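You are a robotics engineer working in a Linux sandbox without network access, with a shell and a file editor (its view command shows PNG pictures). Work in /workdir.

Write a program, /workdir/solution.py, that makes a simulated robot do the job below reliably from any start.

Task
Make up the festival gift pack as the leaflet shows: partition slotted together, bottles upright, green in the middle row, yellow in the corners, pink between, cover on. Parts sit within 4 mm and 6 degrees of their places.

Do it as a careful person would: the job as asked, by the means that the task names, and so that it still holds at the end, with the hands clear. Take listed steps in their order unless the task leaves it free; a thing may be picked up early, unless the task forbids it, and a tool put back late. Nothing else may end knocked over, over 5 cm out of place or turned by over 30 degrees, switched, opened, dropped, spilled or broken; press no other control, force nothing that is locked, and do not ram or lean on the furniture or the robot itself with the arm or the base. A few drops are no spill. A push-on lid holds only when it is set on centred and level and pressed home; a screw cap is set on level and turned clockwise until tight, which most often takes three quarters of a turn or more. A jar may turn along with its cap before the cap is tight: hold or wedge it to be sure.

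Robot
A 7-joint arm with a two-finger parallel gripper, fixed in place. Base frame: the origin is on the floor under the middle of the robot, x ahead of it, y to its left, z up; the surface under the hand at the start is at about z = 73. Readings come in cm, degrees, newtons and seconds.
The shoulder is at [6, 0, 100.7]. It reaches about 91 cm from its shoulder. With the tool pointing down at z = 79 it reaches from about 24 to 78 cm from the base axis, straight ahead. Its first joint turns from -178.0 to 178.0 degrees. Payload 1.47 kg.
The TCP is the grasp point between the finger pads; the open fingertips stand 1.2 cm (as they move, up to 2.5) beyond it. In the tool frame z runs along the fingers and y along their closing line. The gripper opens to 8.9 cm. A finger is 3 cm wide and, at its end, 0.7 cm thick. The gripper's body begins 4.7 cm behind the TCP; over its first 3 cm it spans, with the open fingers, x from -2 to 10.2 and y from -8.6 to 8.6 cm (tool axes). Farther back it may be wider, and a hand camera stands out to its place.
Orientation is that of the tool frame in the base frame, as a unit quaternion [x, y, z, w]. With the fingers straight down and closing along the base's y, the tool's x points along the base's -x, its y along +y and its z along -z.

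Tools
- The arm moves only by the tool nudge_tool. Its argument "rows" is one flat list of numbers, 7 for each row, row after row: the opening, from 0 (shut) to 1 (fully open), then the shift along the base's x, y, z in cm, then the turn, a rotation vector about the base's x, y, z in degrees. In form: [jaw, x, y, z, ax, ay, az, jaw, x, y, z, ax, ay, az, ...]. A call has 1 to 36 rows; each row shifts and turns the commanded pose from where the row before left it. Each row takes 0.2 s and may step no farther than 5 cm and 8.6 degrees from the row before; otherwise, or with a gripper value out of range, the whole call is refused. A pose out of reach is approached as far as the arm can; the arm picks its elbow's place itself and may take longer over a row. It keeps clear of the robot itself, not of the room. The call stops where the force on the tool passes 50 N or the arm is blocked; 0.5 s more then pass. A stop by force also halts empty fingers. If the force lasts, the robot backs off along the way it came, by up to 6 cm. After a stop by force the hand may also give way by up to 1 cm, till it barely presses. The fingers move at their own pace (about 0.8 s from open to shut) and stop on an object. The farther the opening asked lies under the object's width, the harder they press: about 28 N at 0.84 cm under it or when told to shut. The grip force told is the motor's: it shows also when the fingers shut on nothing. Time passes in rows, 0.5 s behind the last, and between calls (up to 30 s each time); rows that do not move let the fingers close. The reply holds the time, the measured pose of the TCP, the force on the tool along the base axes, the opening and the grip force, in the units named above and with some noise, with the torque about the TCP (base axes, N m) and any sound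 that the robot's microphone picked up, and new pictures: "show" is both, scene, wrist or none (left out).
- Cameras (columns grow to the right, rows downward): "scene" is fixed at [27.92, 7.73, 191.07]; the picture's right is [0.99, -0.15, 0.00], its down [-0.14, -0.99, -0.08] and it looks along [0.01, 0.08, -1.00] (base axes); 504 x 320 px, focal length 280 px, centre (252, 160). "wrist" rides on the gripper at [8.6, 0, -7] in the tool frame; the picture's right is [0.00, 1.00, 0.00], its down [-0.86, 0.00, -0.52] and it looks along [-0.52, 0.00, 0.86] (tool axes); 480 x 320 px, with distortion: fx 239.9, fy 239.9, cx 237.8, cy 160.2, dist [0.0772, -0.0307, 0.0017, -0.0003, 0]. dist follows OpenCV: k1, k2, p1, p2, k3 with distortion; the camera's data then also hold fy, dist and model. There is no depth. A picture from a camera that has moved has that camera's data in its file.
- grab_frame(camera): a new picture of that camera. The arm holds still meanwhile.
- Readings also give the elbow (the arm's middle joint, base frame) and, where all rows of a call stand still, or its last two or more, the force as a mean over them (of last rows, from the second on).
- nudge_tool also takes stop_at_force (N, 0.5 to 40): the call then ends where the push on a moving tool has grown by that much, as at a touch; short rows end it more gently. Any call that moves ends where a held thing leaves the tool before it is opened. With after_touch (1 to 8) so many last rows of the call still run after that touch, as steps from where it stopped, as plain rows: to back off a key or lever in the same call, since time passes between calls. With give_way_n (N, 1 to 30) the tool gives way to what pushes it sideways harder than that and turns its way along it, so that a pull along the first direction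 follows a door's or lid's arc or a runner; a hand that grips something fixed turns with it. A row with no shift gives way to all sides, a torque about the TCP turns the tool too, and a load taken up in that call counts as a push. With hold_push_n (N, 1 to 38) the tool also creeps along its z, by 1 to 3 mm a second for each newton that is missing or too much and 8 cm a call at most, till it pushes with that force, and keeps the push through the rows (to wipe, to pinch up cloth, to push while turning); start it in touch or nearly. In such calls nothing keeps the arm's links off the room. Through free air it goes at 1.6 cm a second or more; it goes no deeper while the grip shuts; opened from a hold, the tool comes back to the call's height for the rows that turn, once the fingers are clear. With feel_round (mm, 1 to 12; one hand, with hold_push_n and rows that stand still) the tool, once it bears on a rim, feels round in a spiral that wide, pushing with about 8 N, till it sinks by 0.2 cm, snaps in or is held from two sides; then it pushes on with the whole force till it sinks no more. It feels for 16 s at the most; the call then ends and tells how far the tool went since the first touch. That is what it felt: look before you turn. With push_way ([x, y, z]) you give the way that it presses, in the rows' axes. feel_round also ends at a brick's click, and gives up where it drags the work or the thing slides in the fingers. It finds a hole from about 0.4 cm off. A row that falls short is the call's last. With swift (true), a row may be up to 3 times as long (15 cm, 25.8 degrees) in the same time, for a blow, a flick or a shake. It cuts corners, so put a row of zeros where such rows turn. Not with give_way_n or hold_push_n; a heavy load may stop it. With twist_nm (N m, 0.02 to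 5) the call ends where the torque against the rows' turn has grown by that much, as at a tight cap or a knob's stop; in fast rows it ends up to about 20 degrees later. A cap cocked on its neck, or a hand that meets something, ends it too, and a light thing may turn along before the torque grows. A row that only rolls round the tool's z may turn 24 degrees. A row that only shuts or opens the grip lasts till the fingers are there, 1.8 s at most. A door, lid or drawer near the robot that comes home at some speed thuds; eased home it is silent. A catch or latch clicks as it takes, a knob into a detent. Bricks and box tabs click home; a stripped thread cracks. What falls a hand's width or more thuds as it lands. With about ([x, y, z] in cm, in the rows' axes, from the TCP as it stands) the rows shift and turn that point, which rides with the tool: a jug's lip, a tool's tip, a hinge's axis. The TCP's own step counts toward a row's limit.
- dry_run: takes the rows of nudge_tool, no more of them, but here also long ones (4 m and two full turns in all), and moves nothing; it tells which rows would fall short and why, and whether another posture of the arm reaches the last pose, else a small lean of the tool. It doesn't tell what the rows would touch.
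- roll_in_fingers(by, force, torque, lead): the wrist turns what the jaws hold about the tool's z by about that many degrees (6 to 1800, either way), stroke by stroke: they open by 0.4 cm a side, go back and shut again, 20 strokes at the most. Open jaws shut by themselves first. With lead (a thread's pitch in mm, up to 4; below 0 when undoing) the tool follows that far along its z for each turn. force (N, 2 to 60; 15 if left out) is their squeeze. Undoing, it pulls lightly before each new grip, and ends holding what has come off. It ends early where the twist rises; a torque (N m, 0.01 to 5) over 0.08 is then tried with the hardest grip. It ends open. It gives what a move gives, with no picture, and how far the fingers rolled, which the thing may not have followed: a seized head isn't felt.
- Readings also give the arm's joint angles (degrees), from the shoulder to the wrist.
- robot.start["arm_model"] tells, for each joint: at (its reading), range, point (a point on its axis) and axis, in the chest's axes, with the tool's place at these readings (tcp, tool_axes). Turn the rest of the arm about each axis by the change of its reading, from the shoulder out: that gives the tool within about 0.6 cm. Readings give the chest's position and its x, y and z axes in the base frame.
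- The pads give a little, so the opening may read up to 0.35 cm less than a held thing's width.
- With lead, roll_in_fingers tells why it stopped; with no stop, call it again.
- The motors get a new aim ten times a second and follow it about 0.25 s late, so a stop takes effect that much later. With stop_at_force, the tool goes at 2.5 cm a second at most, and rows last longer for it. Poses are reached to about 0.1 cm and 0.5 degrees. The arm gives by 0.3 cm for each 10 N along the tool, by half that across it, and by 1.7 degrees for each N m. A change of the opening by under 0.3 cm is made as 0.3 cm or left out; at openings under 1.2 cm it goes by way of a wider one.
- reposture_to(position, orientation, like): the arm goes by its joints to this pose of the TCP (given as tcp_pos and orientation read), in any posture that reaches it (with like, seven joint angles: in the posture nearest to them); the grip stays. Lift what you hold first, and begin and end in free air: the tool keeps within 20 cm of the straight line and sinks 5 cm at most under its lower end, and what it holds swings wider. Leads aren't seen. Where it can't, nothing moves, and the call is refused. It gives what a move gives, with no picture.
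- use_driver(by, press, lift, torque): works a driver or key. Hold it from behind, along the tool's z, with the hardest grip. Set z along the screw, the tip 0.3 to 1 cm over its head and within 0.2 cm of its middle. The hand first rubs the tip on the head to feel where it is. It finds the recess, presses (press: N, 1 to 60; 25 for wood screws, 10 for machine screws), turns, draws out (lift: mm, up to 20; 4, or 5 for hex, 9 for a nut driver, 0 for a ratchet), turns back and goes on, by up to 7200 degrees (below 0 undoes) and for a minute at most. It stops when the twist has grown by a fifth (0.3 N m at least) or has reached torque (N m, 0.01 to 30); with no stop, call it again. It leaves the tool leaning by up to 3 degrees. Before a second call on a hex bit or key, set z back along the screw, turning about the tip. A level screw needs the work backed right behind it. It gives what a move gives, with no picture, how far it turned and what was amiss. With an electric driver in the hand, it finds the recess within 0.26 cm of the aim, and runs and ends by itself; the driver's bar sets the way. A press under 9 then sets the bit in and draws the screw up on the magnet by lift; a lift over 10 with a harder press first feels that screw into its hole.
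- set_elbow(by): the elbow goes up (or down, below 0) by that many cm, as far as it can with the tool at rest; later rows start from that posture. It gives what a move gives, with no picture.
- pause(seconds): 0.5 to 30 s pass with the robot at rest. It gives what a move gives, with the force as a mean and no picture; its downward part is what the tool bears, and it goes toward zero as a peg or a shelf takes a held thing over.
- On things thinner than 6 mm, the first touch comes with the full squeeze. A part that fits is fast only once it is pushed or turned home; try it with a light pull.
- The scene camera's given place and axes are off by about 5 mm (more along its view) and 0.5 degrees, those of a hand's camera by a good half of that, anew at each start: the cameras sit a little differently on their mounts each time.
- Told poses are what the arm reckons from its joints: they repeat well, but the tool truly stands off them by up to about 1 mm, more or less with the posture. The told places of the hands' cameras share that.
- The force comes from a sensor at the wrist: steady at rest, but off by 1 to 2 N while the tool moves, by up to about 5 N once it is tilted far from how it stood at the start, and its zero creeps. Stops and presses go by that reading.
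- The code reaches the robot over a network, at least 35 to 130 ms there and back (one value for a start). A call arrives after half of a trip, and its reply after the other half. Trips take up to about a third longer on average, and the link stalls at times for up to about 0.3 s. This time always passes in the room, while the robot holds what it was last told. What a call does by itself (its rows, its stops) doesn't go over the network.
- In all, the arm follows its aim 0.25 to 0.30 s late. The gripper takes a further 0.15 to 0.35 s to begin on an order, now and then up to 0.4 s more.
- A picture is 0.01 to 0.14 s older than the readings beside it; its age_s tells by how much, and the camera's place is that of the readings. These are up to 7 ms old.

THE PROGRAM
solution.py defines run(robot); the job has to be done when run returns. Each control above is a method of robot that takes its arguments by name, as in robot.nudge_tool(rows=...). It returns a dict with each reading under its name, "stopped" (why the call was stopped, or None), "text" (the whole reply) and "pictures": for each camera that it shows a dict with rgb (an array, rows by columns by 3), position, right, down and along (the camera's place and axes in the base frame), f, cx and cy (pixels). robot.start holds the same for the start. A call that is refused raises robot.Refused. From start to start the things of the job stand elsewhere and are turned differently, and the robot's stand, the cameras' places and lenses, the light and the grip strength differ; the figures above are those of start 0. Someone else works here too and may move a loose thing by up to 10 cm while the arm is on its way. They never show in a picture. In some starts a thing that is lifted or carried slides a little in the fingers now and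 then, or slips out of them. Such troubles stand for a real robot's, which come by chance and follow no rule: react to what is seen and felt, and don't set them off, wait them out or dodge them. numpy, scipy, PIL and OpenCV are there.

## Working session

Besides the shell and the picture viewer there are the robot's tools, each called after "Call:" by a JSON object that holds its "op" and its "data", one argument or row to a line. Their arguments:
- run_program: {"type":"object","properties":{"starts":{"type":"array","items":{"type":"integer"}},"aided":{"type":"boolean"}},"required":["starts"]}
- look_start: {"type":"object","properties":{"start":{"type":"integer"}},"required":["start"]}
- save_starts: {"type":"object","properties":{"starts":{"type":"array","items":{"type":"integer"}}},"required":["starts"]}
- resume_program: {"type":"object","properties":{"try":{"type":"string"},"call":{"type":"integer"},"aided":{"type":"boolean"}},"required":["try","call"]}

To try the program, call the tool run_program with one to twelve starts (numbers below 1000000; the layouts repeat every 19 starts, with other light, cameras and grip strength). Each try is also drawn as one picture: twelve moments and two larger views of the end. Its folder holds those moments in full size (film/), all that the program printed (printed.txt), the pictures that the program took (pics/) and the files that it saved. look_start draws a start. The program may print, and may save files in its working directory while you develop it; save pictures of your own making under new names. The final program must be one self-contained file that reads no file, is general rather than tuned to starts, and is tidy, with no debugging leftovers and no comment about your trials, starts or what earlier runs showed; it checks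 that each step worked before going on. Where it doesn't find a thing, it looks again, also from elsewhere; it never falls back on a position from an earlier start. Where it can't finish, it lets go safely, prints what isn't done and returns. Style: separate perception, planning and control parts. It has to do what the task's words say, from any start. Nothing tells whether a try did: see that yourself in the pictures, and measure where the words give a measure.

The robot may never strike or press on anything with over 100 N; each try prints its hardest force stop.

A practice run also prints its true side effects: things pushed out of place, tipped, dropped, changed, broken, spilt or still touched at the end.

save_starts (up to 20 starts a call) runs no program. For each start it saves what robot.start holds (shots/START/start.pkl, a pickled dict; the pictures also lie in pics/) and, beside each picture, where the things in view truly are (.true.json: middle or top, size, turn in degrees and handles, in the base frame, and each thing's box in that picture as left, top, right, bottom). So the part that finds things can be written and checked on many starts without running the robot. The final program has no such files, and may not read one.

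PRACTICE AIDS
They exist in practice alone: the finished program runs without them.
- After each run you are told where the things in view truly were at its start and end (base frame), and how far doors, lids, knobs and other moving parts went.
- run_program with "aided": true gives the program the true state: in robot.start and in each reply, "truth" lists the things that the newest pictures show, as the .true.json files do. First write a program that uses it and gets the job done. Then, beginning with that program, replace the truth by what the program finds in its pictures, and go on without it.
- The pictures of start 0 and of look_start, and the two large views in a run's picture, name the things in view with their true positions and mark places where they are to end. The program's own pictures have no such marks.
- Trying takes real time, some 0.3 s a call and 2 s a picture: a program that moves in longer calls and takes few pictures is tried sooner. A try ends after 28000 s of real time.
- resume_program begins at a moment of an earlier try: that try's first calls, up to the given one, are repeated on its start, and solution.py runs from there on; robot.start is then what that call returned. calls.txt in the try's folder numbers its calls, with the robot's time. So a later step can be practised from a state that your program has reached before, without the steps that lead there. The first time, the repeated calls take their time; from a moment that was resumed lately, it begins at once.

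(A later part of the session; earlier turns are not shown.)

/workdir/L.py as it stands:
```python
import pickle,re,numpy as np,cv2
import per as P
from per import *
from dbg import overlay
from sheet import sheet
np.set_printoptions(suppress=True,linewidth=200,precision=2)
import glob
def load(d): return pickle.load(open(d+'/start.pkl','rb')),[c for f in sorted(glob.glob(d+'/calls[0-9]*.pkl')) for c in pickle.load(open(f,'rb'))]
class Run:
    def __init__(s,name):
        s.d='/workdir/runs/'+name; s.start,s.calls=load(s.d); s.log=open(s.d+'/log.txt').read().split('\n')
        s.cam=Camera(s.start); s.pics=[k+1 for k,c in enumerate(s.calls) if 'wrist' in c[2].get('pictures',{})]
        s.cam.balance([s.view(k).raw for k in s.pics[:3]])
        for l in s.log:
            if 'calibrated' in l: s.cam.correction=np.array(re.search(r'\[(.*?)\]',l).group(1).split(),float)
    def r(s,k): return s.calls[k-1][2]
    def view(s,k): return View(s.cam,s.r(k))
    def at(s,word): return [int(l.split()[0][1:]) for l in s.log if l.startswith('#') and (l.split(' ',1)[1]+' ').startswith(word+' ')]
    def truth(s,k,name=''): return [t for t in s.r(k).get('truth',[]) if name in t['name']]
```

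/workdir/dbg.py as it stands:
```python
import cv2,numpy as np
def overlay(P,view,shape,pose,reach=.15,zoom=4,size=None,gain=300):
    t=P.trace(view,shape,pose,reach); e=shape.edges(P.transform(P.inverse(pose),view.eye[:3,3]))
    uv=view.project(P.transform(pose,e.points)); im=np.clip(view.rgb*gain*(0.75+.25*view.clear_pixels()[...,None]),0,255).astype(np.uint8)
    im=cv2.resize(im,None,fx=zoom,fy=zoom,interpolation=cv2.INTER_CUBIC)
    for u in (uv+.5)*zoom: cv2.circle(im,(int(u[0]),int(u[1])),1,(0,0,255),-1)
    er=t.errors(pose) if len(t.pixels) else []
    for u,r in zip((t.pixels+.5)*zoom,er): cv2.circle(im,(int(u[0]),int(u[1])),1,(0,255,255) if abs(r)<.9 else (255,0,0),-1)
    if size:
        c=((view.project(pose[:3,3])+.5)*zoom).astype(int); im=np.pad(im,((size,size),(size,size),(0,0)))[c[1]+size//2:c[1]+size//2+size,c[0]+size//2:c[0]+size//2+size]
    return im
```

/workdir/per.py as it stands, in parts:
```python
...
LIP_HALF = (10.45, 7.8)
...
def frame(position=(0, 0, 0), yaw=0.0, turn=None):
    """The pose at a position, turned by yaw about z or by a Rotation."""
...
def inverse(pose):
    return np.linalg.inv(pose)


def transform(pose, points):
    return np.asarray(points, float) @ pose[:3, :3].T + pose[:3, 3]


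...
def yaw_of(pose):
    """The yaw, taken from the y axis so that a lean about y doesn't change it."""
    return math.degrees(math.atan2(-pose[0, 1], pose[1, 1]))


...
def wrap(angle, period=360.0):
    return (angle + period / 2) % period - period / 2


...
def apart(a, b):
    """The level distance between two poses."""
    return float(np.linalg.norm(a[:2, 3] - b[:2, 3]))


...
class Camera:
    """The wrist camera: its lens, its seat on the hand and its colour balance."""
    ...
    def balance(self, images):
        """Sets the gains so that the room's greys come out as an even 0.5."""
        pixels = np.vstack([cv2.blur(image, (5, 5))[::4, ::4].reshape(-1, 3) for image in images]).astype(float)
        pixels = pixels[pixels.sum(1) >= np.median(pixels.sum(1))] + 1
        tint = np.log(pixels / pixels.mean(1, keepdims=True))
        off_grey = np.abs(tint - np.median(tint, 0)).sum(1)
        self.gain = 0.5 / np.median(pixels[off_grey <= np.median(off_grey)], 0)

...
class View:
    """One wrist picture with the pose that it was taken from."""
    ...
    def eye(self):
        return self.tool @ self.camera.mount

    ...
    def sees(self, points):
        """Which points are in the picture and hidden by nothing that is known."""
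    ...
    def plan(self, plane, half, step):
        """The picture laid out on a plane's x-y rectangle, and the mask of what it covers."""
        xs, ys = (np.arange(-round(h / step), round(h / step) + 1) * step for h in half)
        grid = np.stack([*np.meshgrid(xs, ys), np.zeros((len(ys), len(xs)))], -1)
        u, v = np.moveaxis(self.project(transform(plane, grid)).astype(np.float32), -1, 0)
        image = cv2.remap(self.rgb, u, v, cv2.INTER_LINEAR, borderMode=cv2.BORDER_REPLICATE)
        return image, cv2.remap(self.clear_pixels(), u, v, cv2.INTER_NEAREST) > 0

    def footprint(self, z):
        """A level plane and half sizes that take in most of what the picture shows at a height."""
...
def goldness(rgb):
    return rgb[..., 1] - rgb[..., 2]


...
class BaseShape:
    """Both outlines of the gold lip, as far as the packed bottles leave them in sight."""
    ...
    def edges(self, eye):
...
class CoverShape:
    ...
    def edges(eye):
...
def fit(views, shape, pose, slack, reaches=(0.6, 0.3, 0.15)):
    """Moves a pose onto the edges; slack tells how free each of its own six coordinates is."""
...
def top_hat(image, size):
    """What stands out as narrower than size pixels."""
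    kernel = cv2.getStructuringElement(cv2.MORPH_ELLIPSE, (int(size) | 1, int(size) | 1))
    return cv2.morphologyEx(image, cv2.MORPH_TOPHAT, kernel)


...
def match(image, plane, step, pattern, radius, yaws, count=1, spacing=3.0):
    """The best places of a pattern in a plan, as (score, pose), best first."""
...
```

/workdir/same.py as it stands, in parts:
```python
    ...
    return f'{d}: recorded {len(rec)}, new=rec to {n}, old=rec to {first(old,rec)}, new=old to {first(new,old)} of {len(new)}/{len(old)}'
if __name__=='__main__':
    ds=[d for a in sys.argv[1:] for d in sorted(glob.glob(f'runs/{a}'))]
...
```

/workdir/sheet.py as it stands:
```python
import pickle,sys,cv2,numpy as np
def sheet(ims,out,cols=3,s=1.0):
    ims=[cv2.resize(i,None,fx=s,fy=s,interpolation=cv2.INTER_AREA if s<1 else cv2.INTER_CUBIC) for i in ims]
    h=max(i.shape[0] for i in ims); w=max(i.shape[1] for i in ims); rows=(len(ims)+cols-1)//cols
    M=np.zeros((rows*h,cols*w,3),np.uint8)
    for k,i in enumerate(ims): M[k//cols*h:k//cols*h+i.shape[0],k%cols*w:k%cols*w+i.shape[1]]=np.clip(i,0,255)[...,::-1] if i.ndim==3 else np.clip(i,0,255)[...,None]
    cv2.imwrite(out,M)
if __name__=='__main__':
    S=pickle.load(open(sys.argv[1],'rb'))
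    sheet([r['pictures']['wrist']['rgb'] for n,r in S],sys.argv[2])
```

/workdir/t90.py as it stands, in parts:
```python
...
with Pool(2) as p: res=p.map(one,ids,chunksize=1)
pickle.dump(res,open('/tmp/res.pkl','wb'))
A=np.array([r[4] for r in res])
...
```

```bash
cd /workdir && sed -n 520,1046p src/d_ctl.py
```

```text
    def review_partition(self):
        """Strikes the strips that no longer sit in their places off the list."""
        self.slotted = [place for place in self.slotted if self.inspect(place)]

    def review_pack(self):
        """Looks over all of the cells once more."""
        views = self.views_of(raised(self.base, BOTTLE_HEIGHT - BASE_DEPTH), 27, 4)
        seen = self.review_cells(views) if self.update_base(views) else {}
        for cell in self.cells:
            if cell not in seen:
                self.inspect(cell)

    def review_cells(self, views):
        """Measures the bottles that the views show in cells of their colour, and returns those cells."""
        caps = find_caps(views, self.base @ frame((0, 0, BOTTLE_HEIGHT - BASE_DEPTH)), np.add(LIP_HALF, 1))
        seen = {cell: inverse(self.base) @ found.pose for colour, found in caps for cell in self.cells
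                if colour == cell.kind and separation(self.base @ cell.pose, found.pose)[0] < 0.8}
        note('cells', len(seen), len(self.packed), [(self.cells.index(c), (p - c.pose)[:3, 3]) for c, p in seen.items()])
        self.packed.update(seen)
        return seen

    def off_centre(self):
        """The cells whose bottles stand too far from their middles."""
        return [cell for cell, pose in self.packed.items() if apart(pose, cell.pose) > 0.25]

    def shows(self, views, place):
        """Whether the views show a strip or the cover in its place."""
        seat = self.base @ place.pose
        if place.handling is STRIP:
            found = fit(views, StripShape(place.kind), seat, (0, 0.3, 0.3, 0, 0, 1), (0.3, 0.15))
        else:
            found = fit(views, CoverShape, seat, (0.3, 0.3, 0.5, 2, 2, 2))
        length, turn = separation(seat, found.pose)
        note('inspect', place.kind, found.support, (inverse(seat) @ found.pose)[:3, 3], turn)
        return found.holds() and length < 0.4 and turn < 2.0


# =============================================================================
# Control: handling the parts
# =============================================================================
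class Handler:
    """Takes parts up and sets them down."""

    def __init__(self, lookout):
        self.lookout, self.arm, self.planner = lookout, lookout.arm, lookout.planner

    def take(self, part, grip, place):
        """Grasps a part and lifts it to the carrying height."""
        way = self.planner.way_out(grip, part, place, self.lookout.base)
        self.grasp(part, grip, place.handling, way)
        if place.handling is STRIP and 2 < tilt_of(part) < 20:
            self.draw_out()
        legs = zip([self.arm.aim] + way[1:], way[1:], (1.2, 2.0, 2.0))
        self.arm.follow([pose for start, end, pace in legs for pose in straight(start, end, pace)])
        if self.arm.gap > 1.1 * place.handling.width + 0.2:
            raise Mishap('the part does not sit right in the fingers')

    def grasp(self, part, grip, handling, way):
        """Shuts the fingers on a part from just above it."""
        arm = self.arm
        if not all(arm.creep(pose) for pose in grip.way_in(part)):
            raise Mishap('the fingers met something on their way down')
        arm.follow([arm.aim], 0.0, rest=5)
        note('gripped', arm.gap, (inverse(arm.pose) @ part)[:3, 3])
        if arm.gap < handling.width / 2:
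            arm.follow([arm.aim], grip.opening, rest=3)
            raise Mishap('the fingers did not get hold of the part')
        arm.load = Load(handling, grip.held(part, arm.pose), way)
        if handling is STRIP:
            self.lookout.racked = self.lookout.neighbours(part)

    def draw_out(self):
        """Lifts a leaning strip gently off the combs. Where it is wedged in their teeth, it is first set upright."""
        arm, held = self.arm, self.arm.load.held
        start, foot = arm.aim, frame((0, 0, COMB / 2 - STRIP_HEIGHT))
        upright = start @ held @ foot @ rolled(-roll_of(start @ held)) @ inverse(held @ foot)
        for pose in (start, upright):
            arm.glide(pose, 0.2)
            note('draw', roll_of(arm.pose @ held), arm.gap, arm.wrench[0], arm.wrench[1])
            if not arm.touches(raised(pose, COMB + 0.3), 2.0, 0.2):
                return
        arm.glide(upright, 0.2)
        arm.let_go()
        raise Mishap('the strip is wedged')

    def put(self, place):
        """Sets the load into its place; where it jams, the base is measured anew and the aim varied."""
        arm, lookout = self.arm, self.lookout
        turn, _ = self.planner.way_round(place, lookout.base, arm.load.held)

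        def seat(x=0.0, y=0.0):
            return lookout.base @ place.pose @ frame((x, y, 0), turn) @ inverse(arm.load.held)

        for offset in ((0, 0), (0, 0), (0.13, 0), (-0.13, 0), (0, 0.15), (0, -0.15)):
            stations = self.planner.stations_over_base(raised(seat(), place.drop), lookout.base)
            if not any(lookout.update_base([self.look_past_load(station)]) for station in stations):
                raise Mishap('the base is no longer where it was')
            over = raised(seat(*offset), place.drop)
            arm.swing(over, 2.0, rest=2)
            if arm.touches(raised(seat(*offset), place.handling.entry + 1.6), 5.0, 0.5):
                raise Mishap('something is in the way over the pack')
            if arm.lower_into(seat(*offset)):
                note('home', True, (arm.pose - seat())[:3, 3])
                arm.let_go()
                return
            note('AGAIN')
            arm.rise(over[2, 3])
        raise Jam('the part does not go into its place')

    def look_past_load(self, station):
        """The view from a station. If the cover is held, the view also tells how it now sits in the fingers."""
        view, load = self.arm.view_from(station), self.arm.load
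        if load.handling is COVER:
            found = fit([view], CoverShape, view.tool @ load.held, (0.3, 0.3, 1, 1, 1, 3))
            note('in hand', found.support, (inverse(view.tool @ load.held) @ found.pose)[:3, 3], separation(view.tool @ load.held, found.pose)[1])
            if found.holds():
                load.held = inverse(view.tool) @ found.pose
        return view

    def set_down(self, part):
        arm = self.arm
        seat = part @ inverse(arm.load.held)
        arm.swing(self.planner.within_reach(raised(seat, 5)), 2.0, rest=2)
        if not arm.touches(raised(seat, 1.5), 4.0) and not arm.touches(raised(seat, -1.2), 4.0, 0.25):
            if arm.load.handling is not FLAT_STRIP:     # which tips in the fingers rather than push back
                raise Mishap('there is nothing to set the part on')
        note('laid', (arm.pose - seat)[:3, 3], separation(arm.pose, seat)[1], arm.reply['joint angles'])
        arm.let_go()
        return part

    def set_over(self, part, grip, handling, position):
        """Lifts a part a little and sets it down again at a position close by."""
        arm, start = self.arm, grip.pose(part)
        self.grasp(part, grip, handling, [start] + [raised(start, 0.8)] * 3)
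        seat = shifted(start, position - transform(arm.pose, arm.load.held[:3, 3]))
        note('CENTRE', (seat - start)[:3, 3])
        arm.follow(straight(arm.aim, raised(start, 0.8), 0.4) + straight(raised(start, 0.8), raised(seat, 0.8), 0.2))
        if not arm.lower_into(seat):
            raise Mishap('the part does not settle')
        arm.let_go()

    def withdraw(self):
        """Puts back what the hand holds, if anything, and takes the hand up into free air."""
        arm = self.arm
        try:
            if arm.load:
                start, lifted, clear, inner = arm.load.way
                arm.rise(inner[2, 3])
                arm.swing(inner, 2.0)
                arm.follow(straight(inner, clear, 2.0) + straight(clear, lifted, 2.0))
                arm.touches(raised(start, -0.3), 4.0)
        except Mishap as mishap:
            print(f'While putting a part back: {mishap}')
            if arm.load:
                arm.touches(raised(arm.aim, self.lookout.table + 3 - arm.aim[2, 3]), 4.0)
        if arm.load:
            arm.let_go()
        for _ in range(3):
            with contextlib.suppress(Mishap):
                arm.rise(self.lookout.table + TRAVEL_HEIGHT)


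# =============================================================================
# Control: getting back what has fallen
# =============================================================================
class Rescuer:
    """Brings a fallen strip or bottle into a pose in which it can be packed. The cover serves as a bench."""

    def __init__(self, handler):
        self.handler, self.lookout, self.arm, self.planner = handler, handler.lookout, handler.arm, handler.planner
        self.tried = []                 # the means by which the present strip was to be freed
        self.pushed = np.zeros(3)       # the sum of all pushes, which the loose board may have followed

    # ---- strips --------------------------------------------------------------
    def recover_strip(self, part, place):
        """Takes up a strip that doesn't stand free in the rack, or else moves it to where another attempt can."""
        lookout, grip = self.lookout, self.face_grip(part, place.kind)
        if grip is None and lies_flat(part) and self.pinch_edges(part, place.kind):
            part = self.lay_on_cover(part)
            grip = self.face_grip(part, place.kind)
        if grip is None:
            self.free_strip(part, place)
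            raise Mishap('the fingers could not take the fallen strip as it lay')
        self.tried.clear()
        note('raising', part, roll_of(part), 'lean', grip.lean, 'depth', grip.depth, 'askew', grip.askew, 'along', grip.along, grip.opening)
        lookout.go_to(grip.hover(part, 10), grip.opening)
        self.handler.take(part, grip, place)
        self.regrip(place, grip.turn)

    def free_strip(self, part, place):
        """Moves a strip, or what hems it in, by the means that has been tried least."""
        moves = {'tip': lambda: self.tip_onto_cover(part, place), 'push': lambda: self.push_endwise(part, place.kind),
                 'make room': lambda: self.shift_cover(part), 'slide': lambda: self.slide(part, place.kind)}
        for means in sorted(moves, key=self.tried.count):
            if moves[means]():
                self.tried.append(means)
                return
        raise GiveUp('a strip has fallen where the fingers cannot get round it')

    def face_grip(self, part, kind):
        return self.lookout.obstacles(part).choose(self.planner.face_grips(part, kind, self.lookout.cover), part)

    def rest_for(self, part):
        """Where the face of a lying strip is laid for the fingers to get round it."""
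        return face_of(self.lookout.cover @ jutting_from_cover(part))

    def pinch_edges(self, part, kind):
        """Takes up a lying strip by its edges. Tells whether it could."""
        arm, lookout, face = self.arm, self.lookout, face_of(part)
        grip = lookout.obstacles_over_bed(part).choose(self.planner.edge_grips(face, kind, self.rest_for(part)), face)
        if grip is None:
            return False
        lookout.go_to(grip.hover(face, 10), grip.opening)
        if not arm.creep(grip.hover(face, 0.9)):
            return False
        bearing = {}
        if arm.touches(grip.hover(face, -1.2), 3.0, 0.15):      # the fingertips have to stay on the table as they close
            bearing = {'hold_push_n': 4.0}
            arm.follow([arm.aim], rest=8, **bearing)
        note('edge touch', bearing, grip.lean, grip.along, grip.askew, roll_of(face), (inverse(grip.pose(face)) @ arm.pose)[:3, 3], arm.wrench[0])
        arm.follow([arm.aim], grip.opening - 1.35, rest=5, **bearing)   # lightly, so that it doesn't spring out
        note('edges', arm.gap, arm.reply['gripper_force'], arm.wrench[0], (inverse(grip.pose(face)) @ arm.pose)[:3, 3])
        start = arm.aim
        if arm.reply['gripper_force'] < 8.0:
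            arm.follow([raised(start, 1.0)], grip.opening, rest=3)
            return False
        clear = self.planner.within_reach(at_least(start, lookout.table + CARRY_HEIGHT + 4))
        arm.load = Load(FLAT_STRIP, grip.held(face, arm.pose), [start, clear, clear, clear])
        arm.follow(straight(start, raised(start, 1.5), 0.4))
        arm.opening = 0.0
        arm.rise(clear[2, 3])
        return True

    def lay_on_cover(self, part):
        """Lays the pinched strip where the fingers can get round it, and returns its new pose."""
        rest = jutting_from_cover(part)
        return self.set_on_cover([face_of(rest)]) @ inverse(face_of(rest)) @ rest

    def regrip(self, place, turn):
        """Stands the held strip on the cover, between the open fingers, and takes it anew by its middle."""
        part = self.set_on_cover([STANDING_ON_COVER, STANDING_ON_COVER @ frame(yaw=180)])
        self.handler.take(part, self.planner.strip_grip(part, place, self.lookout.base, [turn]), place)

    def set_on_cover(self, poses):
        """Sets the load down at the handiest of some poses on the cover, and returns where it now is."""
        return self.handler.set_down(self.planner.spot_on_cover(self.lookout.cover, poses, self.arm.load.held))

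    def tip_onto_cover(self, part, place):
        """Takes a strip that is upside down and lets it tip over on the cover. Tells whether it could."""
        grip = self.face_grip(upended(part), place.kind)
        if grip is None or lies_flat(part) and self.lookout.bears(part):
            return False
        note('TIP', grip)
        self.lookout.go_to(grip.hover(upended(part), 10), grip.opening)
        self.handler.take(upended(part), grip, place)
        self.set_on_cover([LEANING_ON_COVER, LEANING_ON_COVER @ frame(yaw=180)])
        self.arm.glide(self.arm.aim @ frame((0, 0, -4)), 0.5, opening=3.0)
        return True

    def push_endwise(self, part, kind):
        """Pushes a leaning strip along till its far end stands free. Tells whether it could."""
        top = part if abs(roll_of(part)) < 90 else upended(part)
        if abs(roll_of(top)) >= 70:
            return False
        along = unit(yaw_along(top))
        for length in sorted((3.5, -3.5, 5.5, -5.5), key=lambda length: np.linalg.norm(self.pushed + length * along)):
            push = self.lookout.obstacles(part).choose(self.planner.pushing_grips(top, kind, length), top)
            if push and self.face_grip(shifted(top, length * along), kind):
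                note('PUSH', length, push)
                self.lookout.go_to(push.hover(top, 10), push.opening)
                if self.arm.creep(push.way_in(top)[0]):
                    self.arm.touches(push.pose(top), 4.0)
                    self.pushed += length * along
                    self.arm.glide(shifted(self.arm.aim, -0.3 * length * along), 0.5)
                    return True
        return False

    def shift_cover(self, part):
        """Moves the cover along its board, away from a fallen strip. Tells whether there was room to."""
        lookout, cover = self.lookout, self.lookout.cover
        board = lookout.board()
        side = -np.sign(transform(inverse(board), lookout.base[:3, 3])[0])
        shift = side * 5.0 - transform(inverse(board), cover[:3, 3])[0]
        x, y, _ = np.abs(transform(inverse(cover), face_of(part)[:3, 3])) - [*COVER_HALF, 0]
        if side * shift < 1.5 or not 0 < max(x, y) < 9:
            return False
        note('SHIFT COVER', shift)
        grip = self.planner.cover_grip(cover, COVER_PLACE, lookout.base)
        lookout.go_to(grip.hover(cover, 4), grip.opening)
        self.handler.set_over(cover, grip, COVER, transform(cover, (shift, 0, 0)))
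        return True

    def slide(self, part, kind):
        """Draws a lying strip along under the shut fingertips. Tells whether there was room to."""
        arm, lookout, planner = self.arm, self.lookout, self.planner
        face, obstacles = levelled(face_of(part)), lookout.obstacles_over_bed(part)
        if not lies_flat(part):
            return False
        shift = planner.freeing_shift(face, kind, obstacles, lookout.bed(part), self.rest_for(part))
        if shift is None:
            return False
        grip = obstacles.choose(planner.touching_grips(face, kind, shift), face)
        note('SLIDE', shift, grip)
        if grip is None:
            return False
        lookout.go_to(grip.hover(face, 5), grip.opening)
        if arm.touches(grip.hover(face, -1.5), 3.0, 0.25):
            arm.follow([arm.aim] * 3 + straight(arm.aim, shifted(arm.aim, shift), 0.25), hold_push_n=4.0)
        return True

    # ---- bottles -------------------------------------------------------------
    def recover_bottle(self, colour):
        """Gets a missing bottle to stand, and returns its pose; None if it isn't found or can't be got at yet."""
        arm, lookout, planner = self.arm, self.lookout, self.planner
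        lookout.seek_cover()
        part = lookout.seek_stray_bottle(colour)
        if part is None or part[2, 2] > 0.99:
            return None if part is None else frame(part[:3, 3])
        obstacles = lookout.obstacles(part, floor=0.0)
        if grip := obstacles.choose(planner.righting_grips(part), part):
            self.lift_bottle(part, grip, (lookout.cover @ STANDING_ON_COVER)[:3, 3])
            part = self.set_on_cover([frame((0, COVER_HALF[1] - 3.2, BOTTLE_HEIGHT), yaw) for yaw in range(0, 360, 10)])
            arm.glide(arm.aim @ frame((0, 0, -5)), 1.0)
            arm.rise(part[2, 3] + 11)
            return part
        crate = lookout.point(lookout.crate, BOARD)
        if grip := obstacles.choose(planner.side_grips(part, range(-114, 115, 12)), part):
            spot = planner.spot_on_crate(crate, lookout.obstacles(frame(crate), floor=-9), grip)
            if spot is not None:
                self.lift_bottle(part, grip, crate)
                self.handler.set_down(spot)
                raise Mishap('the fallen bottle had to be laid on the crate first')
        lookout.fallen[colour] = part
        return None

    def lift_bottle(self, part, grip, goal):
        """Takes up a fallen bottle and carries it, leaning as it was, till it is over a position."""
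        arm, start = self.arm, grip.pose(part)
        note('righting', part, grip, tilt_of(start), self.planner.twist(start))
        height = self.lookout.table + CARRY_HEIGHT + BOTTLE_HEIGHT + 2 - grip.depth
        clear = self.planner.within_reach(at_least(raised(start, 6), height))
        handling = FALLEN_BOTTLE if grip.depth > CAP_HEIGHT else replace(BOTTLE, opening=grip.opening)
        self.lookout.go_to(grip.hover(part, 10), grip.opening)
        self.handler.grasp(part, grip, handling, [start, raised(start, 6), clear, clear])
        arm.rise(clear[2, 3])
        turn = self.planner.homeward(goal) - yaw_of(start)
        over = frame((*goal[:2], clear[2, 3]), turn) @ frame(turn=rotation_of(start))
        arm.swing(self.planner.within_reach(over), 2.0)


# =============================================================================
# Control: the job
# =============================================================================
ATTEMPTS = 10                   # at one place


class Job:
    """Fills the leaflet's places one by one."""

    def __init__(self, robot):
        camera = Camera(robot.start)
        self.planner = Planner(robot.start, camera)
        self.arm = Arm(robot, camera, self.planner)
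        self.places = leaflet()
        self.lookout = Lookout(self.arm, self.places)
        self.handler = Handler(self.lookout)
        self.rescuer = Rescuer(self.handler)

    @property
    def to_do(self):
        done = [*self.lookout.slotted, *self.lookout.packed]
        return [place for place in self.places if place not in done]

    def run(self):
        self.lookout.survey()
        self.lookout.calibrate()
        self.lookout.locate_crate()
        self.lookout.seek_cover()
        self.slot_partition()
        self.pack_bottles()
        self.fill(COVER_PLACE, self.pick_cover)

    def slot_partition(self):
        """Puts the strips in, also any that has come out again. After a failure it first looks for a fallen one."""
        failures = 0
        for _ in range(8 * STRIP_COUNT):
            place = self.to_do[0]
            if place.handling is not STRIP:
                return
            if failures == ATTEMPTS:
                break
            with self.attempt(place):
                if not (failures and self.pick_fallen_strip(place, patient=failures == 1)):
                    self.pick_strip(place)
                self.handler.put(place)
            failures = 0 if self.lookout.inspect(place) else failures + 1
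            if not failures:
                self.lookout.slotted.append(place)
        raise GiveUp('the partition could not be slotted together')

    def pack_bottles(self):
        """Fills the cells, and goes over them again till all of the bottles are seen in their places."""
        for _ in range(3):
            for cell in self.lookout.cells:
                if cell in self.to_do:
                    with contextlib.suppress(NotYet):
                        self.fill(cell, self.pick_bottle)
                    self.tidy()
            self.lookout.review_pack()
            self.tidy()
            if self.to_do[0].handling is COVER:
                return
        raise GiveUp('not all of the bottles could be packed')

    def fill(self, place, pick):
        for _ in range(ATTEMPTS):
            with self.attempt(place):
                pick(place)
                self.handler.put(place)
            if self.lookout.inspect(place):
                return
        raise GiveUp(f'the {place.name} could not be put in its place')

    def tidy(self):
        """Centres the bottles that have shifted in their cells."""
        for _ in range(2):
            for cell in self.lookout.off_centre():
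                with self.attempt(cell):
                    self.centre_bottle(cell)
                self.lookout.inspect(cell)

    @contextlib.contextmanager
    def attempt(self, place):
        try:
            yield
        except Mishap as mishap:
            print(f'{place.name}: {mishap}')
            note('MISHAP', mishap)
            self.handler.withdraw()
            if isinstance(mishap, Jam) and place.handling is STRIP:
                self.lookout.review_partition()

    # ---- picking -------------------------------------------------------------
    def pick_strip(self, place):
        lookout, part = self.lookout, None
        for part in lookout.standing_strips(place.kind):
            if grip := lookout.obstacles(part).choose(self.planner.rack_grips(part, place, lookout.base), part):
                break
        else:
            if part is None:
                raise Mishap(f'no {place.name} stands in the rack')
            return self.rescuer.recover_strip(part, place)
        view = self.arm.view_from(grip.hover(part, 5.6), grip.opening)
        found = fit([view], StripShape(place.kind), part, (0, 0.3, 0, 0, 0, 0), (0.3, 0.15))
        note('strip hover', grip.lean, grip.depth, grip.aside, grip.lead_in[0].depth, grip.lead_in[0].askew, found)
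        if not found.holds(0.5):
            raise Mishap('the strip is no longer where it was')
        self.handler.take(found.pose, grip, place)

    def pick_fallen_strip(self, place, patient):
        """Takes up a strip of the place's kind that has fallen. Tells whether it did.

        If patient, it leaves one that is hard to get at till its like are out of the rack, and out of the way.
        """
        lookout = self.lookout
        lookout.seek_cover()
        part = lookout.seek_fallen_strip(place.kind, sum(other.kind == place.kind for other in self.to_do))
        if part is None:
            return False
        if patient and lookout.can_wait(part, place.kind) and not self.rescuer.face_grip(part, place.kind):
            return False
        self.rescuer.recover_strip(part, place)
        return True

    def pick_bottle(self, place):
        lookout, part = self.lookout, None
        lookout.fallen.pop(place.kind, None)
        if lookout.lacks(place.kind):
            lookout.count_bottles()
        if lookout.lacks(place.kind):
            part = self.rescuer.recover_bottle(place.kind)
        if lookout.is_blocked(place):
            raise NotYet('a fallen bottle lies over the cell')
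        if part is None:
            part = lookout.next_bottle(place.kind)
        self.handler.take(*self.approach_bottle(part, place), place)

    def approach_bottle(self, part, place):
        """Brings the open fingers over a bottle's cap. Returns its exact pose and the grip for it."""
        grip = self.planner.bottle_grip(part, place, self.lookout.base)
        stations = [shifted(grip.pose(part), 5 * unit(yaw_of(grip.pose(part))) + [0, 0, 11]), grip.hover(part, 3.55)]
        views = list(self.lookout.visit(stations, BOTTLE.opening))
        found = fit_cap(views, part)
        note('cap', grip.lean, found)
        if not found.holds() or place.kind not in [colour_at(view, found.pose) for view in views]:
            raise Mishap('the bottle is no longer where it was')
        return found.pose, grip

    def centre_bottle(self, cell):
        part, grip = self.approach_bottle(self.lookout.base @ self.lookout.packed[cell], cell)
        self.handler.set_over(part, grip, BOTTLE, (self.lookout.base @ cell.pose)[:3, 3])

    def pick_cover(self, place):
        if not self.lookout.seek_cover():
            raise GiveUp('the cover could not be found again')
        part = self.lookout.cover
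        grip = self.planner.cover_grip(part, place, self.lookout.base)
        view = self.arm.view_from(raised(grip.pose(part), 4.5), COVER.opening)
        found = fit([view], CoverShape, part, (0.3, 0.3, 0.3, 0, 0, 1))
        note('cover hover', grip.lean, found)
        if not found.holds():
            raise Mishap('the cover is no longer where it was')
        self.handler.take(found.pose, grip, place)


def run(robot):
    job = Job(robot)
    try:
        job.run()
    except (GiveUp, Mishap, robot.Refused) as trouble:
        print(f'Stopped: {trouble}.')
        print('Not put in place:', ', '.join(place.name for place in job.to_do))
        with contextlib.suppress(Mishap, robot.Refused):
            job.handler.withdraw()
    else:
        print('The gift pack is made up.')
```

```bash
cd /workdir && cat > t_base.py <<'E'
from L import *
R=Run('063_start85')
R.cam.correction=np.zeros(6)
def dbg(view,z):
    step = 0.3
    plane, half = view.footprint(z)
    image, known = view.plan(plane, half, step)
    red, green, blue = np.moveaxis(cv2.GaussianBlur(image, (0, 0), 1.0), -1, 0)
    maroon = cv2.dilate(((red > 1.35 * green) & (blue > 0.85 * green)).astype(np.uint8), np.ones((7, 7), np.uint8))
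    lip = np.clip(top_hat(goldness(image), 1.6 / step) / 0.12, 0, 1) * maroon * known
    for score, pose in match(lip, plane, step, lip_pattern, 15.0, np.arange(0, 180, 3.0), count=4):
        f = fit([view], BaseShape([]), pose, (1, 1, 0.5, 0, 0, 3), (0.8, 0.4, 0.15))
        print('   ',round(score,2),pose[:2,3],round(yaw_of(pose)),'->',f.pose[:3,3], round(yaw_of(f.pose),1), round(f.support,2), f.matches, f.doubt[:3])
    return np.hstack([np.clip(image*255,0,255).astype(np.uint8),np.repeat((lip*255).astype(np.uint8)[...,None],3,2)])
ims=[]
for bal,k in (([3],3),([3,5,7],3),([3,5,7],9),([3,5,7],10),([3,5,7],12),([3,5,7],19)):
    R.cam.balance([R.view(j).raw for j in bal]); print(bal,k,R.cam.gain*255)
    ims.append(dbg(R.view(k),79.0))
W=max(i.shape[1] for i in ims);H=max(i.shape[0] for i in ims)
ims=[np.pad(i,((0,H-i.shape[0]),(0,W-i.shape[1]),(0,0))) for i in ims]
out=np.vstack([np.hstack(ims[0:2]),np.hstack(ims[2:4]),np.hstack(ims[4:6])])
cv2.imwrite('v/a.png',cv2.resize(out,None,fx=1,fy=1)[...,::-1]); print(out.shape)
E
python t_base.py
```

```text
[3] 3 [1.34 1.33 1.45]
    0.35 [28.49 38.14] -140 -> [28.57 38.04 79.95] -141.2 0.58 103 [0.04 0.04 0.29]
    0.32 [29.01 41.71] -50 -> [28.67 41.79 78.21] -50.9 0.99 188 [0.03 0.02 0.06]
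    0.27 [33.08 42.  ] -140 -> [35.44 42.7  85.22] -141.1 0.38 81 [0.09 0.04 0.2 ]
    0.22 [41.95 51.03] -50 -> [42.17 50.89 78.72] -51.0 0.02 84 [0.11 0.04 0.29]
[3, 5, 7] 3 [1.13 1.11 1.21]
    0.33 [28.49 38.14] -140 -> [29.51 37.9  85.35] -141.1 0.59 100 [0.06 0.06 0.46]
    0.31 [29.01 41.71] -50 -> [28.67 41.79 78.21] -50.9 0.98 187 [0.03 0.02 0.06]
    0.25 [33.08 42.  ] -140 -> [35.42 42.69 85.16] -141.1 0.38 80 [0.2  0.07 0.45]
    0.21 [41.95 51.03] -50 -> [42.04 51.1  78.98] -51.1 0.01 80 [0.86 0.04 0.3 ]
[3, 5, 7] 9 [1.13 1.11 1.21]
    0.3 [27.72 38.4 ] 38 -> [28.04 38.12 79.05] 39.0 0.37 105 [0.06 0.15 0.32]
    0.3 [32.84 42.34] 38 -> [32.68 42.25 79.68] 39.0 0.35 102 [0.05 0.03 0.07]
    0.29 [25.12 41.68] 38 -> [24.96 41.88 78.93] 39.1 0.36 104 [0.03 0.04 0.18]
    0.29 [30.25 45.61] 38 -> [28.13 45.01 77.19] 39.0 0.36 104 [0.28 0.1  0.39]
[3, 5, 7] 10 [1.13 1.11 1.21]
    0.39 [29.56 45.95] 40 -> [29.39 45.77 78.96] 39.1 0.39 108 [0.04 0.02 0.12]
    0.38 [24.96 42.  ] 40 -> [24.93 42.22 79.31] 39.1 0.39 109 [0.08 0.05 0.34]
    0.35 [28.99 42.08] 130 -> [28.9  41.87 78.31] 129.0 0.99 253 [0.01 0.01 0.02]
    0.27 [32.12 42.95] 40 -> [32.08 42.96 80.01] 39.1 0.37 106 [0.05 0.13 0.16]
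[3, 5, 7] 12 [1.13 1.11 1.21]
    0.35 [32.46 41.98] 39 -> [32.43 41.36 77.87] 39.0 0.37 106 [0.08 0.1  0.36]
    0.34 [27.76 38.13] 39 -> [28.01 38.15 78.9 ] 39.0 0.37 105 [0.05 0.04 0.15]
    0.31 [28.45 42.25] -51 -> [28.7  41.88 78.22] -50.9 0.93 247 [0.01 0.01 0.01]
    0.3 [29.86 45.25] 39 -> [29.34 45.49 78.78] 39.1 0.3 94 [0.08 0.16 0.35]
[3, 5, 7] 19 [1.13 1.11 1.21]
    0.38 [28.   38.11] 38 -> [28.37 38.15 77.87] 39.0 0.38 107 [0.02 0.02 0.09]
    0.35 [32.56 41.73] 38 -> [33.03 42.14 81.91] 39.0 0.32 98 [0.1  0.02 0.42]
    0.35 [28.72 41.8 ] -52 -> [28.7  41.84 78.25] -51.0 1.0 254 [0.01 0.01 0.03]
    0.27 [30.13 44.91] 38 -> [29.78 45.24 79.59] 39.1 0.32 98 [0.1  0.21 0.41]
(987, 868, 3)
```

View /workdir/v/a.png

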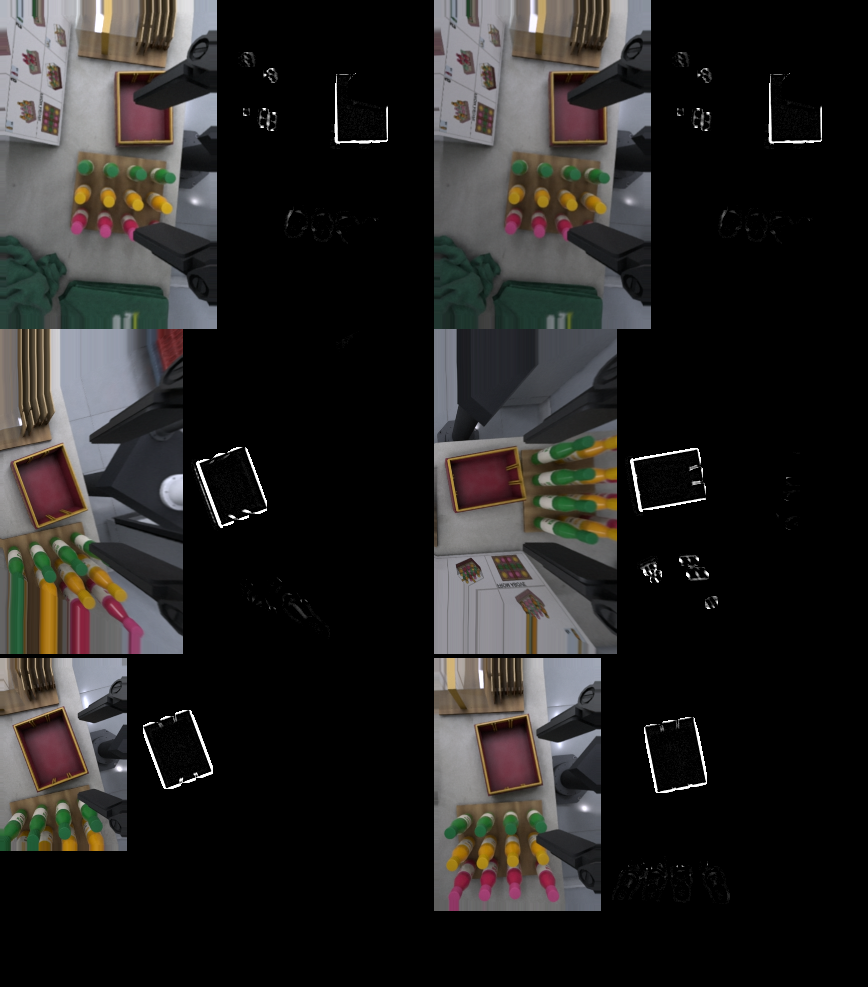

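```bash
cd /workdir && cat > mkds.py <<'E'
import glob,pickle,re,os,numpy as np
out={}
for d in sorted(glob.glob('runs/*_start*'),reverse=True):
    n=int(d.split('start')[1].split('_')[0]) if d.split('start')[1].split('_')[0].isdigit() else None
    if n is None or n in out or not os.path.exists(d+'/log.txt'): continue
    log=open(d+'/log.txt').read().split('\n')
    cal=[l for l in log if 'calibrated' in l]
    if not cal: continue
    k=int(cal[0].split()[0][1:])
    fs=sorted(glob.glob(d+'/calls[0-9]*.pkl'))
    if not fs: continue
    calls=[]
    for f in fs:
        calls+=pickle.load(open(f,'rb'))
        if len(calls)>=k+14: break
    start=pickle.load(open(d+'/start.pkl','rb'))
    m=re.search(r'calibrated \[(.*?)\] \[\[(.*?)\] yaw (\S+)',cal[0])
    corr=np.array(m.group(1).split(),float); pos=np.array(m.group(2).split(),float); yaw=float(m.group(3))
    if n==85: pos=np.array([28.6,41.9,79.]); yaw=-51
    start['pictures'].pop('scene',None)
    out[n]=dict(d=d,start=start,replies=[c[2] for c in calls[:k] if 'wrist' in c[2].get('pictures',{})],later=[c[2] for c in calls[k:k+14] if 'wrist' in c[2].get('pictures',{})],corr=corr,pos=pos,yaw=yaw,line=cal[0],ncal=len(cal))
pickle.dump(out,open('ds.pkl','wb'))
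np.set_printoptions(suppress=True,precision=2,linewidth=200)
print(len(out),sorted(out))
C=np.array([o['corr'] for o in out.values()]); print(C.std(0),C.min(0),C.max(0))
Z=np.array([o['pos'][2] for o in out.values()]); print(Z.min(),Z.max(),Z.std())
print([(n,len(o['replies'])) for n,o in out.items() if len(o['replies'])!=10])
print([(n,o['ncal']) for n,o in out.items() if o['ncal']!=1])
print(sorted(float(re.search(r'sup (\S+)',o['line']).group(1)) for o in out.values())[:12])
E
python mkds.py; ls -la ds.pkl
```

```text
87 [0, 1, 2, 3, 4, 5, 6, 7, 8, 9, 10, 11, 12, 13, 14, 15, 16, 17, 21, 23, 26, 27, 28, 29, 30, 31, 32, 33, 34, 35, 36, 37, 38, 39, 40, 41, 42, 43, 44, 45, 46, 47, 48, 49, 50, 51, 52, 53, 54, 55, 56, 57, 58, 59, 60, 61, 62, 63, 64, 65, 66, 67, 68, 69, 70, 71, 72, 73, 74, 75, 76, 77, 78, 79, 80, 81, 82, 83, 84, 85, 86, 87, 88, 89, 90, 91, 108]
[0.21 0.19 0.3  0.18 0.2  0.17] [-0.48 -0.48 -0.82 -0.62 -0.39 -0.35] [0.46 0.43 0.78 0.26 0.56 0.45]
79.0 79.29 0.051300435742389884
[(91, 11), (2, 11), (15, 11), (78, 11), (72, 11), (53, 11), (59, 11), (40, 11), (34, 11), (21, 11)]
[]
[0.0, 0.87, 0.89, 0.9, 0.9, 0.9, 0.91, 0.91, 0.91, 0.91, 0.91, 0.92]
-rw-r--r-- 1 agent agent 681147352 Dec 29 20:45 ds.pkl
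```

```bash
cd /workdir && cat > t_base.py <<'E'
import sys,pickle,time
from L import *
from multiprocessing import Pool
DS=pickle.load(open('ds.pkl','rb'))
def pat(w,o,n):
    def lip_pattern(x, y):
        outside = np.maximum(np.abs(x) - LIP_HALF[0], np.abs(y) - LIP_HALF[1]) - 0.3
        return [(1, np.abs(outside) < w), (-1, np.abs(np.abs(outside) - o) < n)]
    return lip_pattern
PATS=[pat(0.35,1.1,0.3),pat(0.55,1.6,0.4),pat(0.7,1.9,0.4)]
def job(n):
    o=DS[n]; cam=Camera(o['start']); res=[]
    ns=len(o['replies'])-7
    for i,r in enumerate(o['replies']):
        cam.balance([q['pictures']['wrist']['rgb'] for q in o['replies'][:min(i+1,ns)]])
        view=View(cam,r); z=79.0
        true=frame(o['pos'],o['yaw'])
        e=BaseShape([]).edges(transform(inverse(true),view.eye[:3,3])); vis=view.sees(transform(true,e.points)).mean()
        step = 0.3
        plane, half = view.footprint(z)
        image, known = view.plan(plane, half, step)
        red, green, blue = np.moveaxis(cv2.GaussianBlur(image, (0, 0), 1.0), -1, 0)
        maroon = cv2.dilate(((red > 1.35 * green) & (blue > 0.85 * green)).astype(np.uint8), np.ones((7, 7), np.uint8))
        lip = np.clip(top_hat(goldness(image), 1.6 / step) / 0.12, 0, 1) * maroon * known
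        row=[]
        for p in PATS:
            c=match(lip, plane, step, p, 15.5, np.arange(0, 180, 3.0), count=5)
            ok=[apart(pose,true)<1.5 and abs(wrap(yaw_of(pose)-o['yaw'],180))<6 for s,pose in c]
            rank=ok.index(True) if any(ok) else -1
            row.append((rank, c[rank][0] if rank>=0 else 0, max(s for (s,_),k in zip(c,ok) if not k)))
        res.append((n,i,vis,row))
    return res
if __name__=='__main__':
    with Pool(2) as p: res=sum(p.map(job,sorted(DS)),[])
    pickle.dump(res,open('/tmp/res.pkl','wb'))
    for k in range(len(PATS)):
        for lo,hi in((0.9,1.01),(0.6,0.9),(0.3,0.6)):
            rs=[r[3][k] for r in res if lo<=r[2]<hi]
            ranks=[r[0] for r in rs]
            print(k,lo,len(rs),{q:ranks.count(q) for q in sorted(set(ranks))},'true score pct',np.percentile([r[1] for r in rs],[0,2,10,50]),'margin',np.percentile([r[1]-r[2] for r in rs],[0,2,10,50]))
E
time python t_base.py
```

```text
0 0.9 570 {-1: 2, 0: 544, 1: 11, 2: 9, 3: 2, 4: 2} true score pct [0.   0.29 0.37 0.51] margin [-0.3  -0.03  0.03  0.16]
0 0.6 190 {0: 184, 1: 3, 2: 3} true score pct [0.27 0.29 0.36 0.47] margin [-0.05 -0.02  0.05  0.13]
0 0.3 23 {0: 21, 1: 2} true score pct [0.13 0.14 0.15 0.28] margin [-0.   -0.    0.    0.06]
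1 0.9 570 {0: 570} true score pct [0.21 0.31 0.35 0.45] margin [0.   0.06 0.09 0.16]
1 0.6 190 {0: 189, 1: 1} true score pct [0.23 0.27 0.32 0.4 ] margin [-0.    0.03  0.08  0.13]
1 0.3 23 {0: 23} true score pct [0.1  0.1  0.12 0.24] margin [0.01 0.01 0.01 0.05]
2 0.9 570 {0: 570} true score pct [0.2  0.28 0.32 0.39] margin [0.02 0.08 0.11 0.15]
2 0.6 190 {0: 190} true score pct [0.19 0.23 0.27 0.34] margin [0.02 0.05 0.08 0.12]
2 0.3 23 {0: 23} true score pct [0.08 0.09 0.1  0.2 ] margin [0.01 0.01 0.01 0.05]
real	3m34.194s
user	6m48.547s
sys	0m11.005s
```

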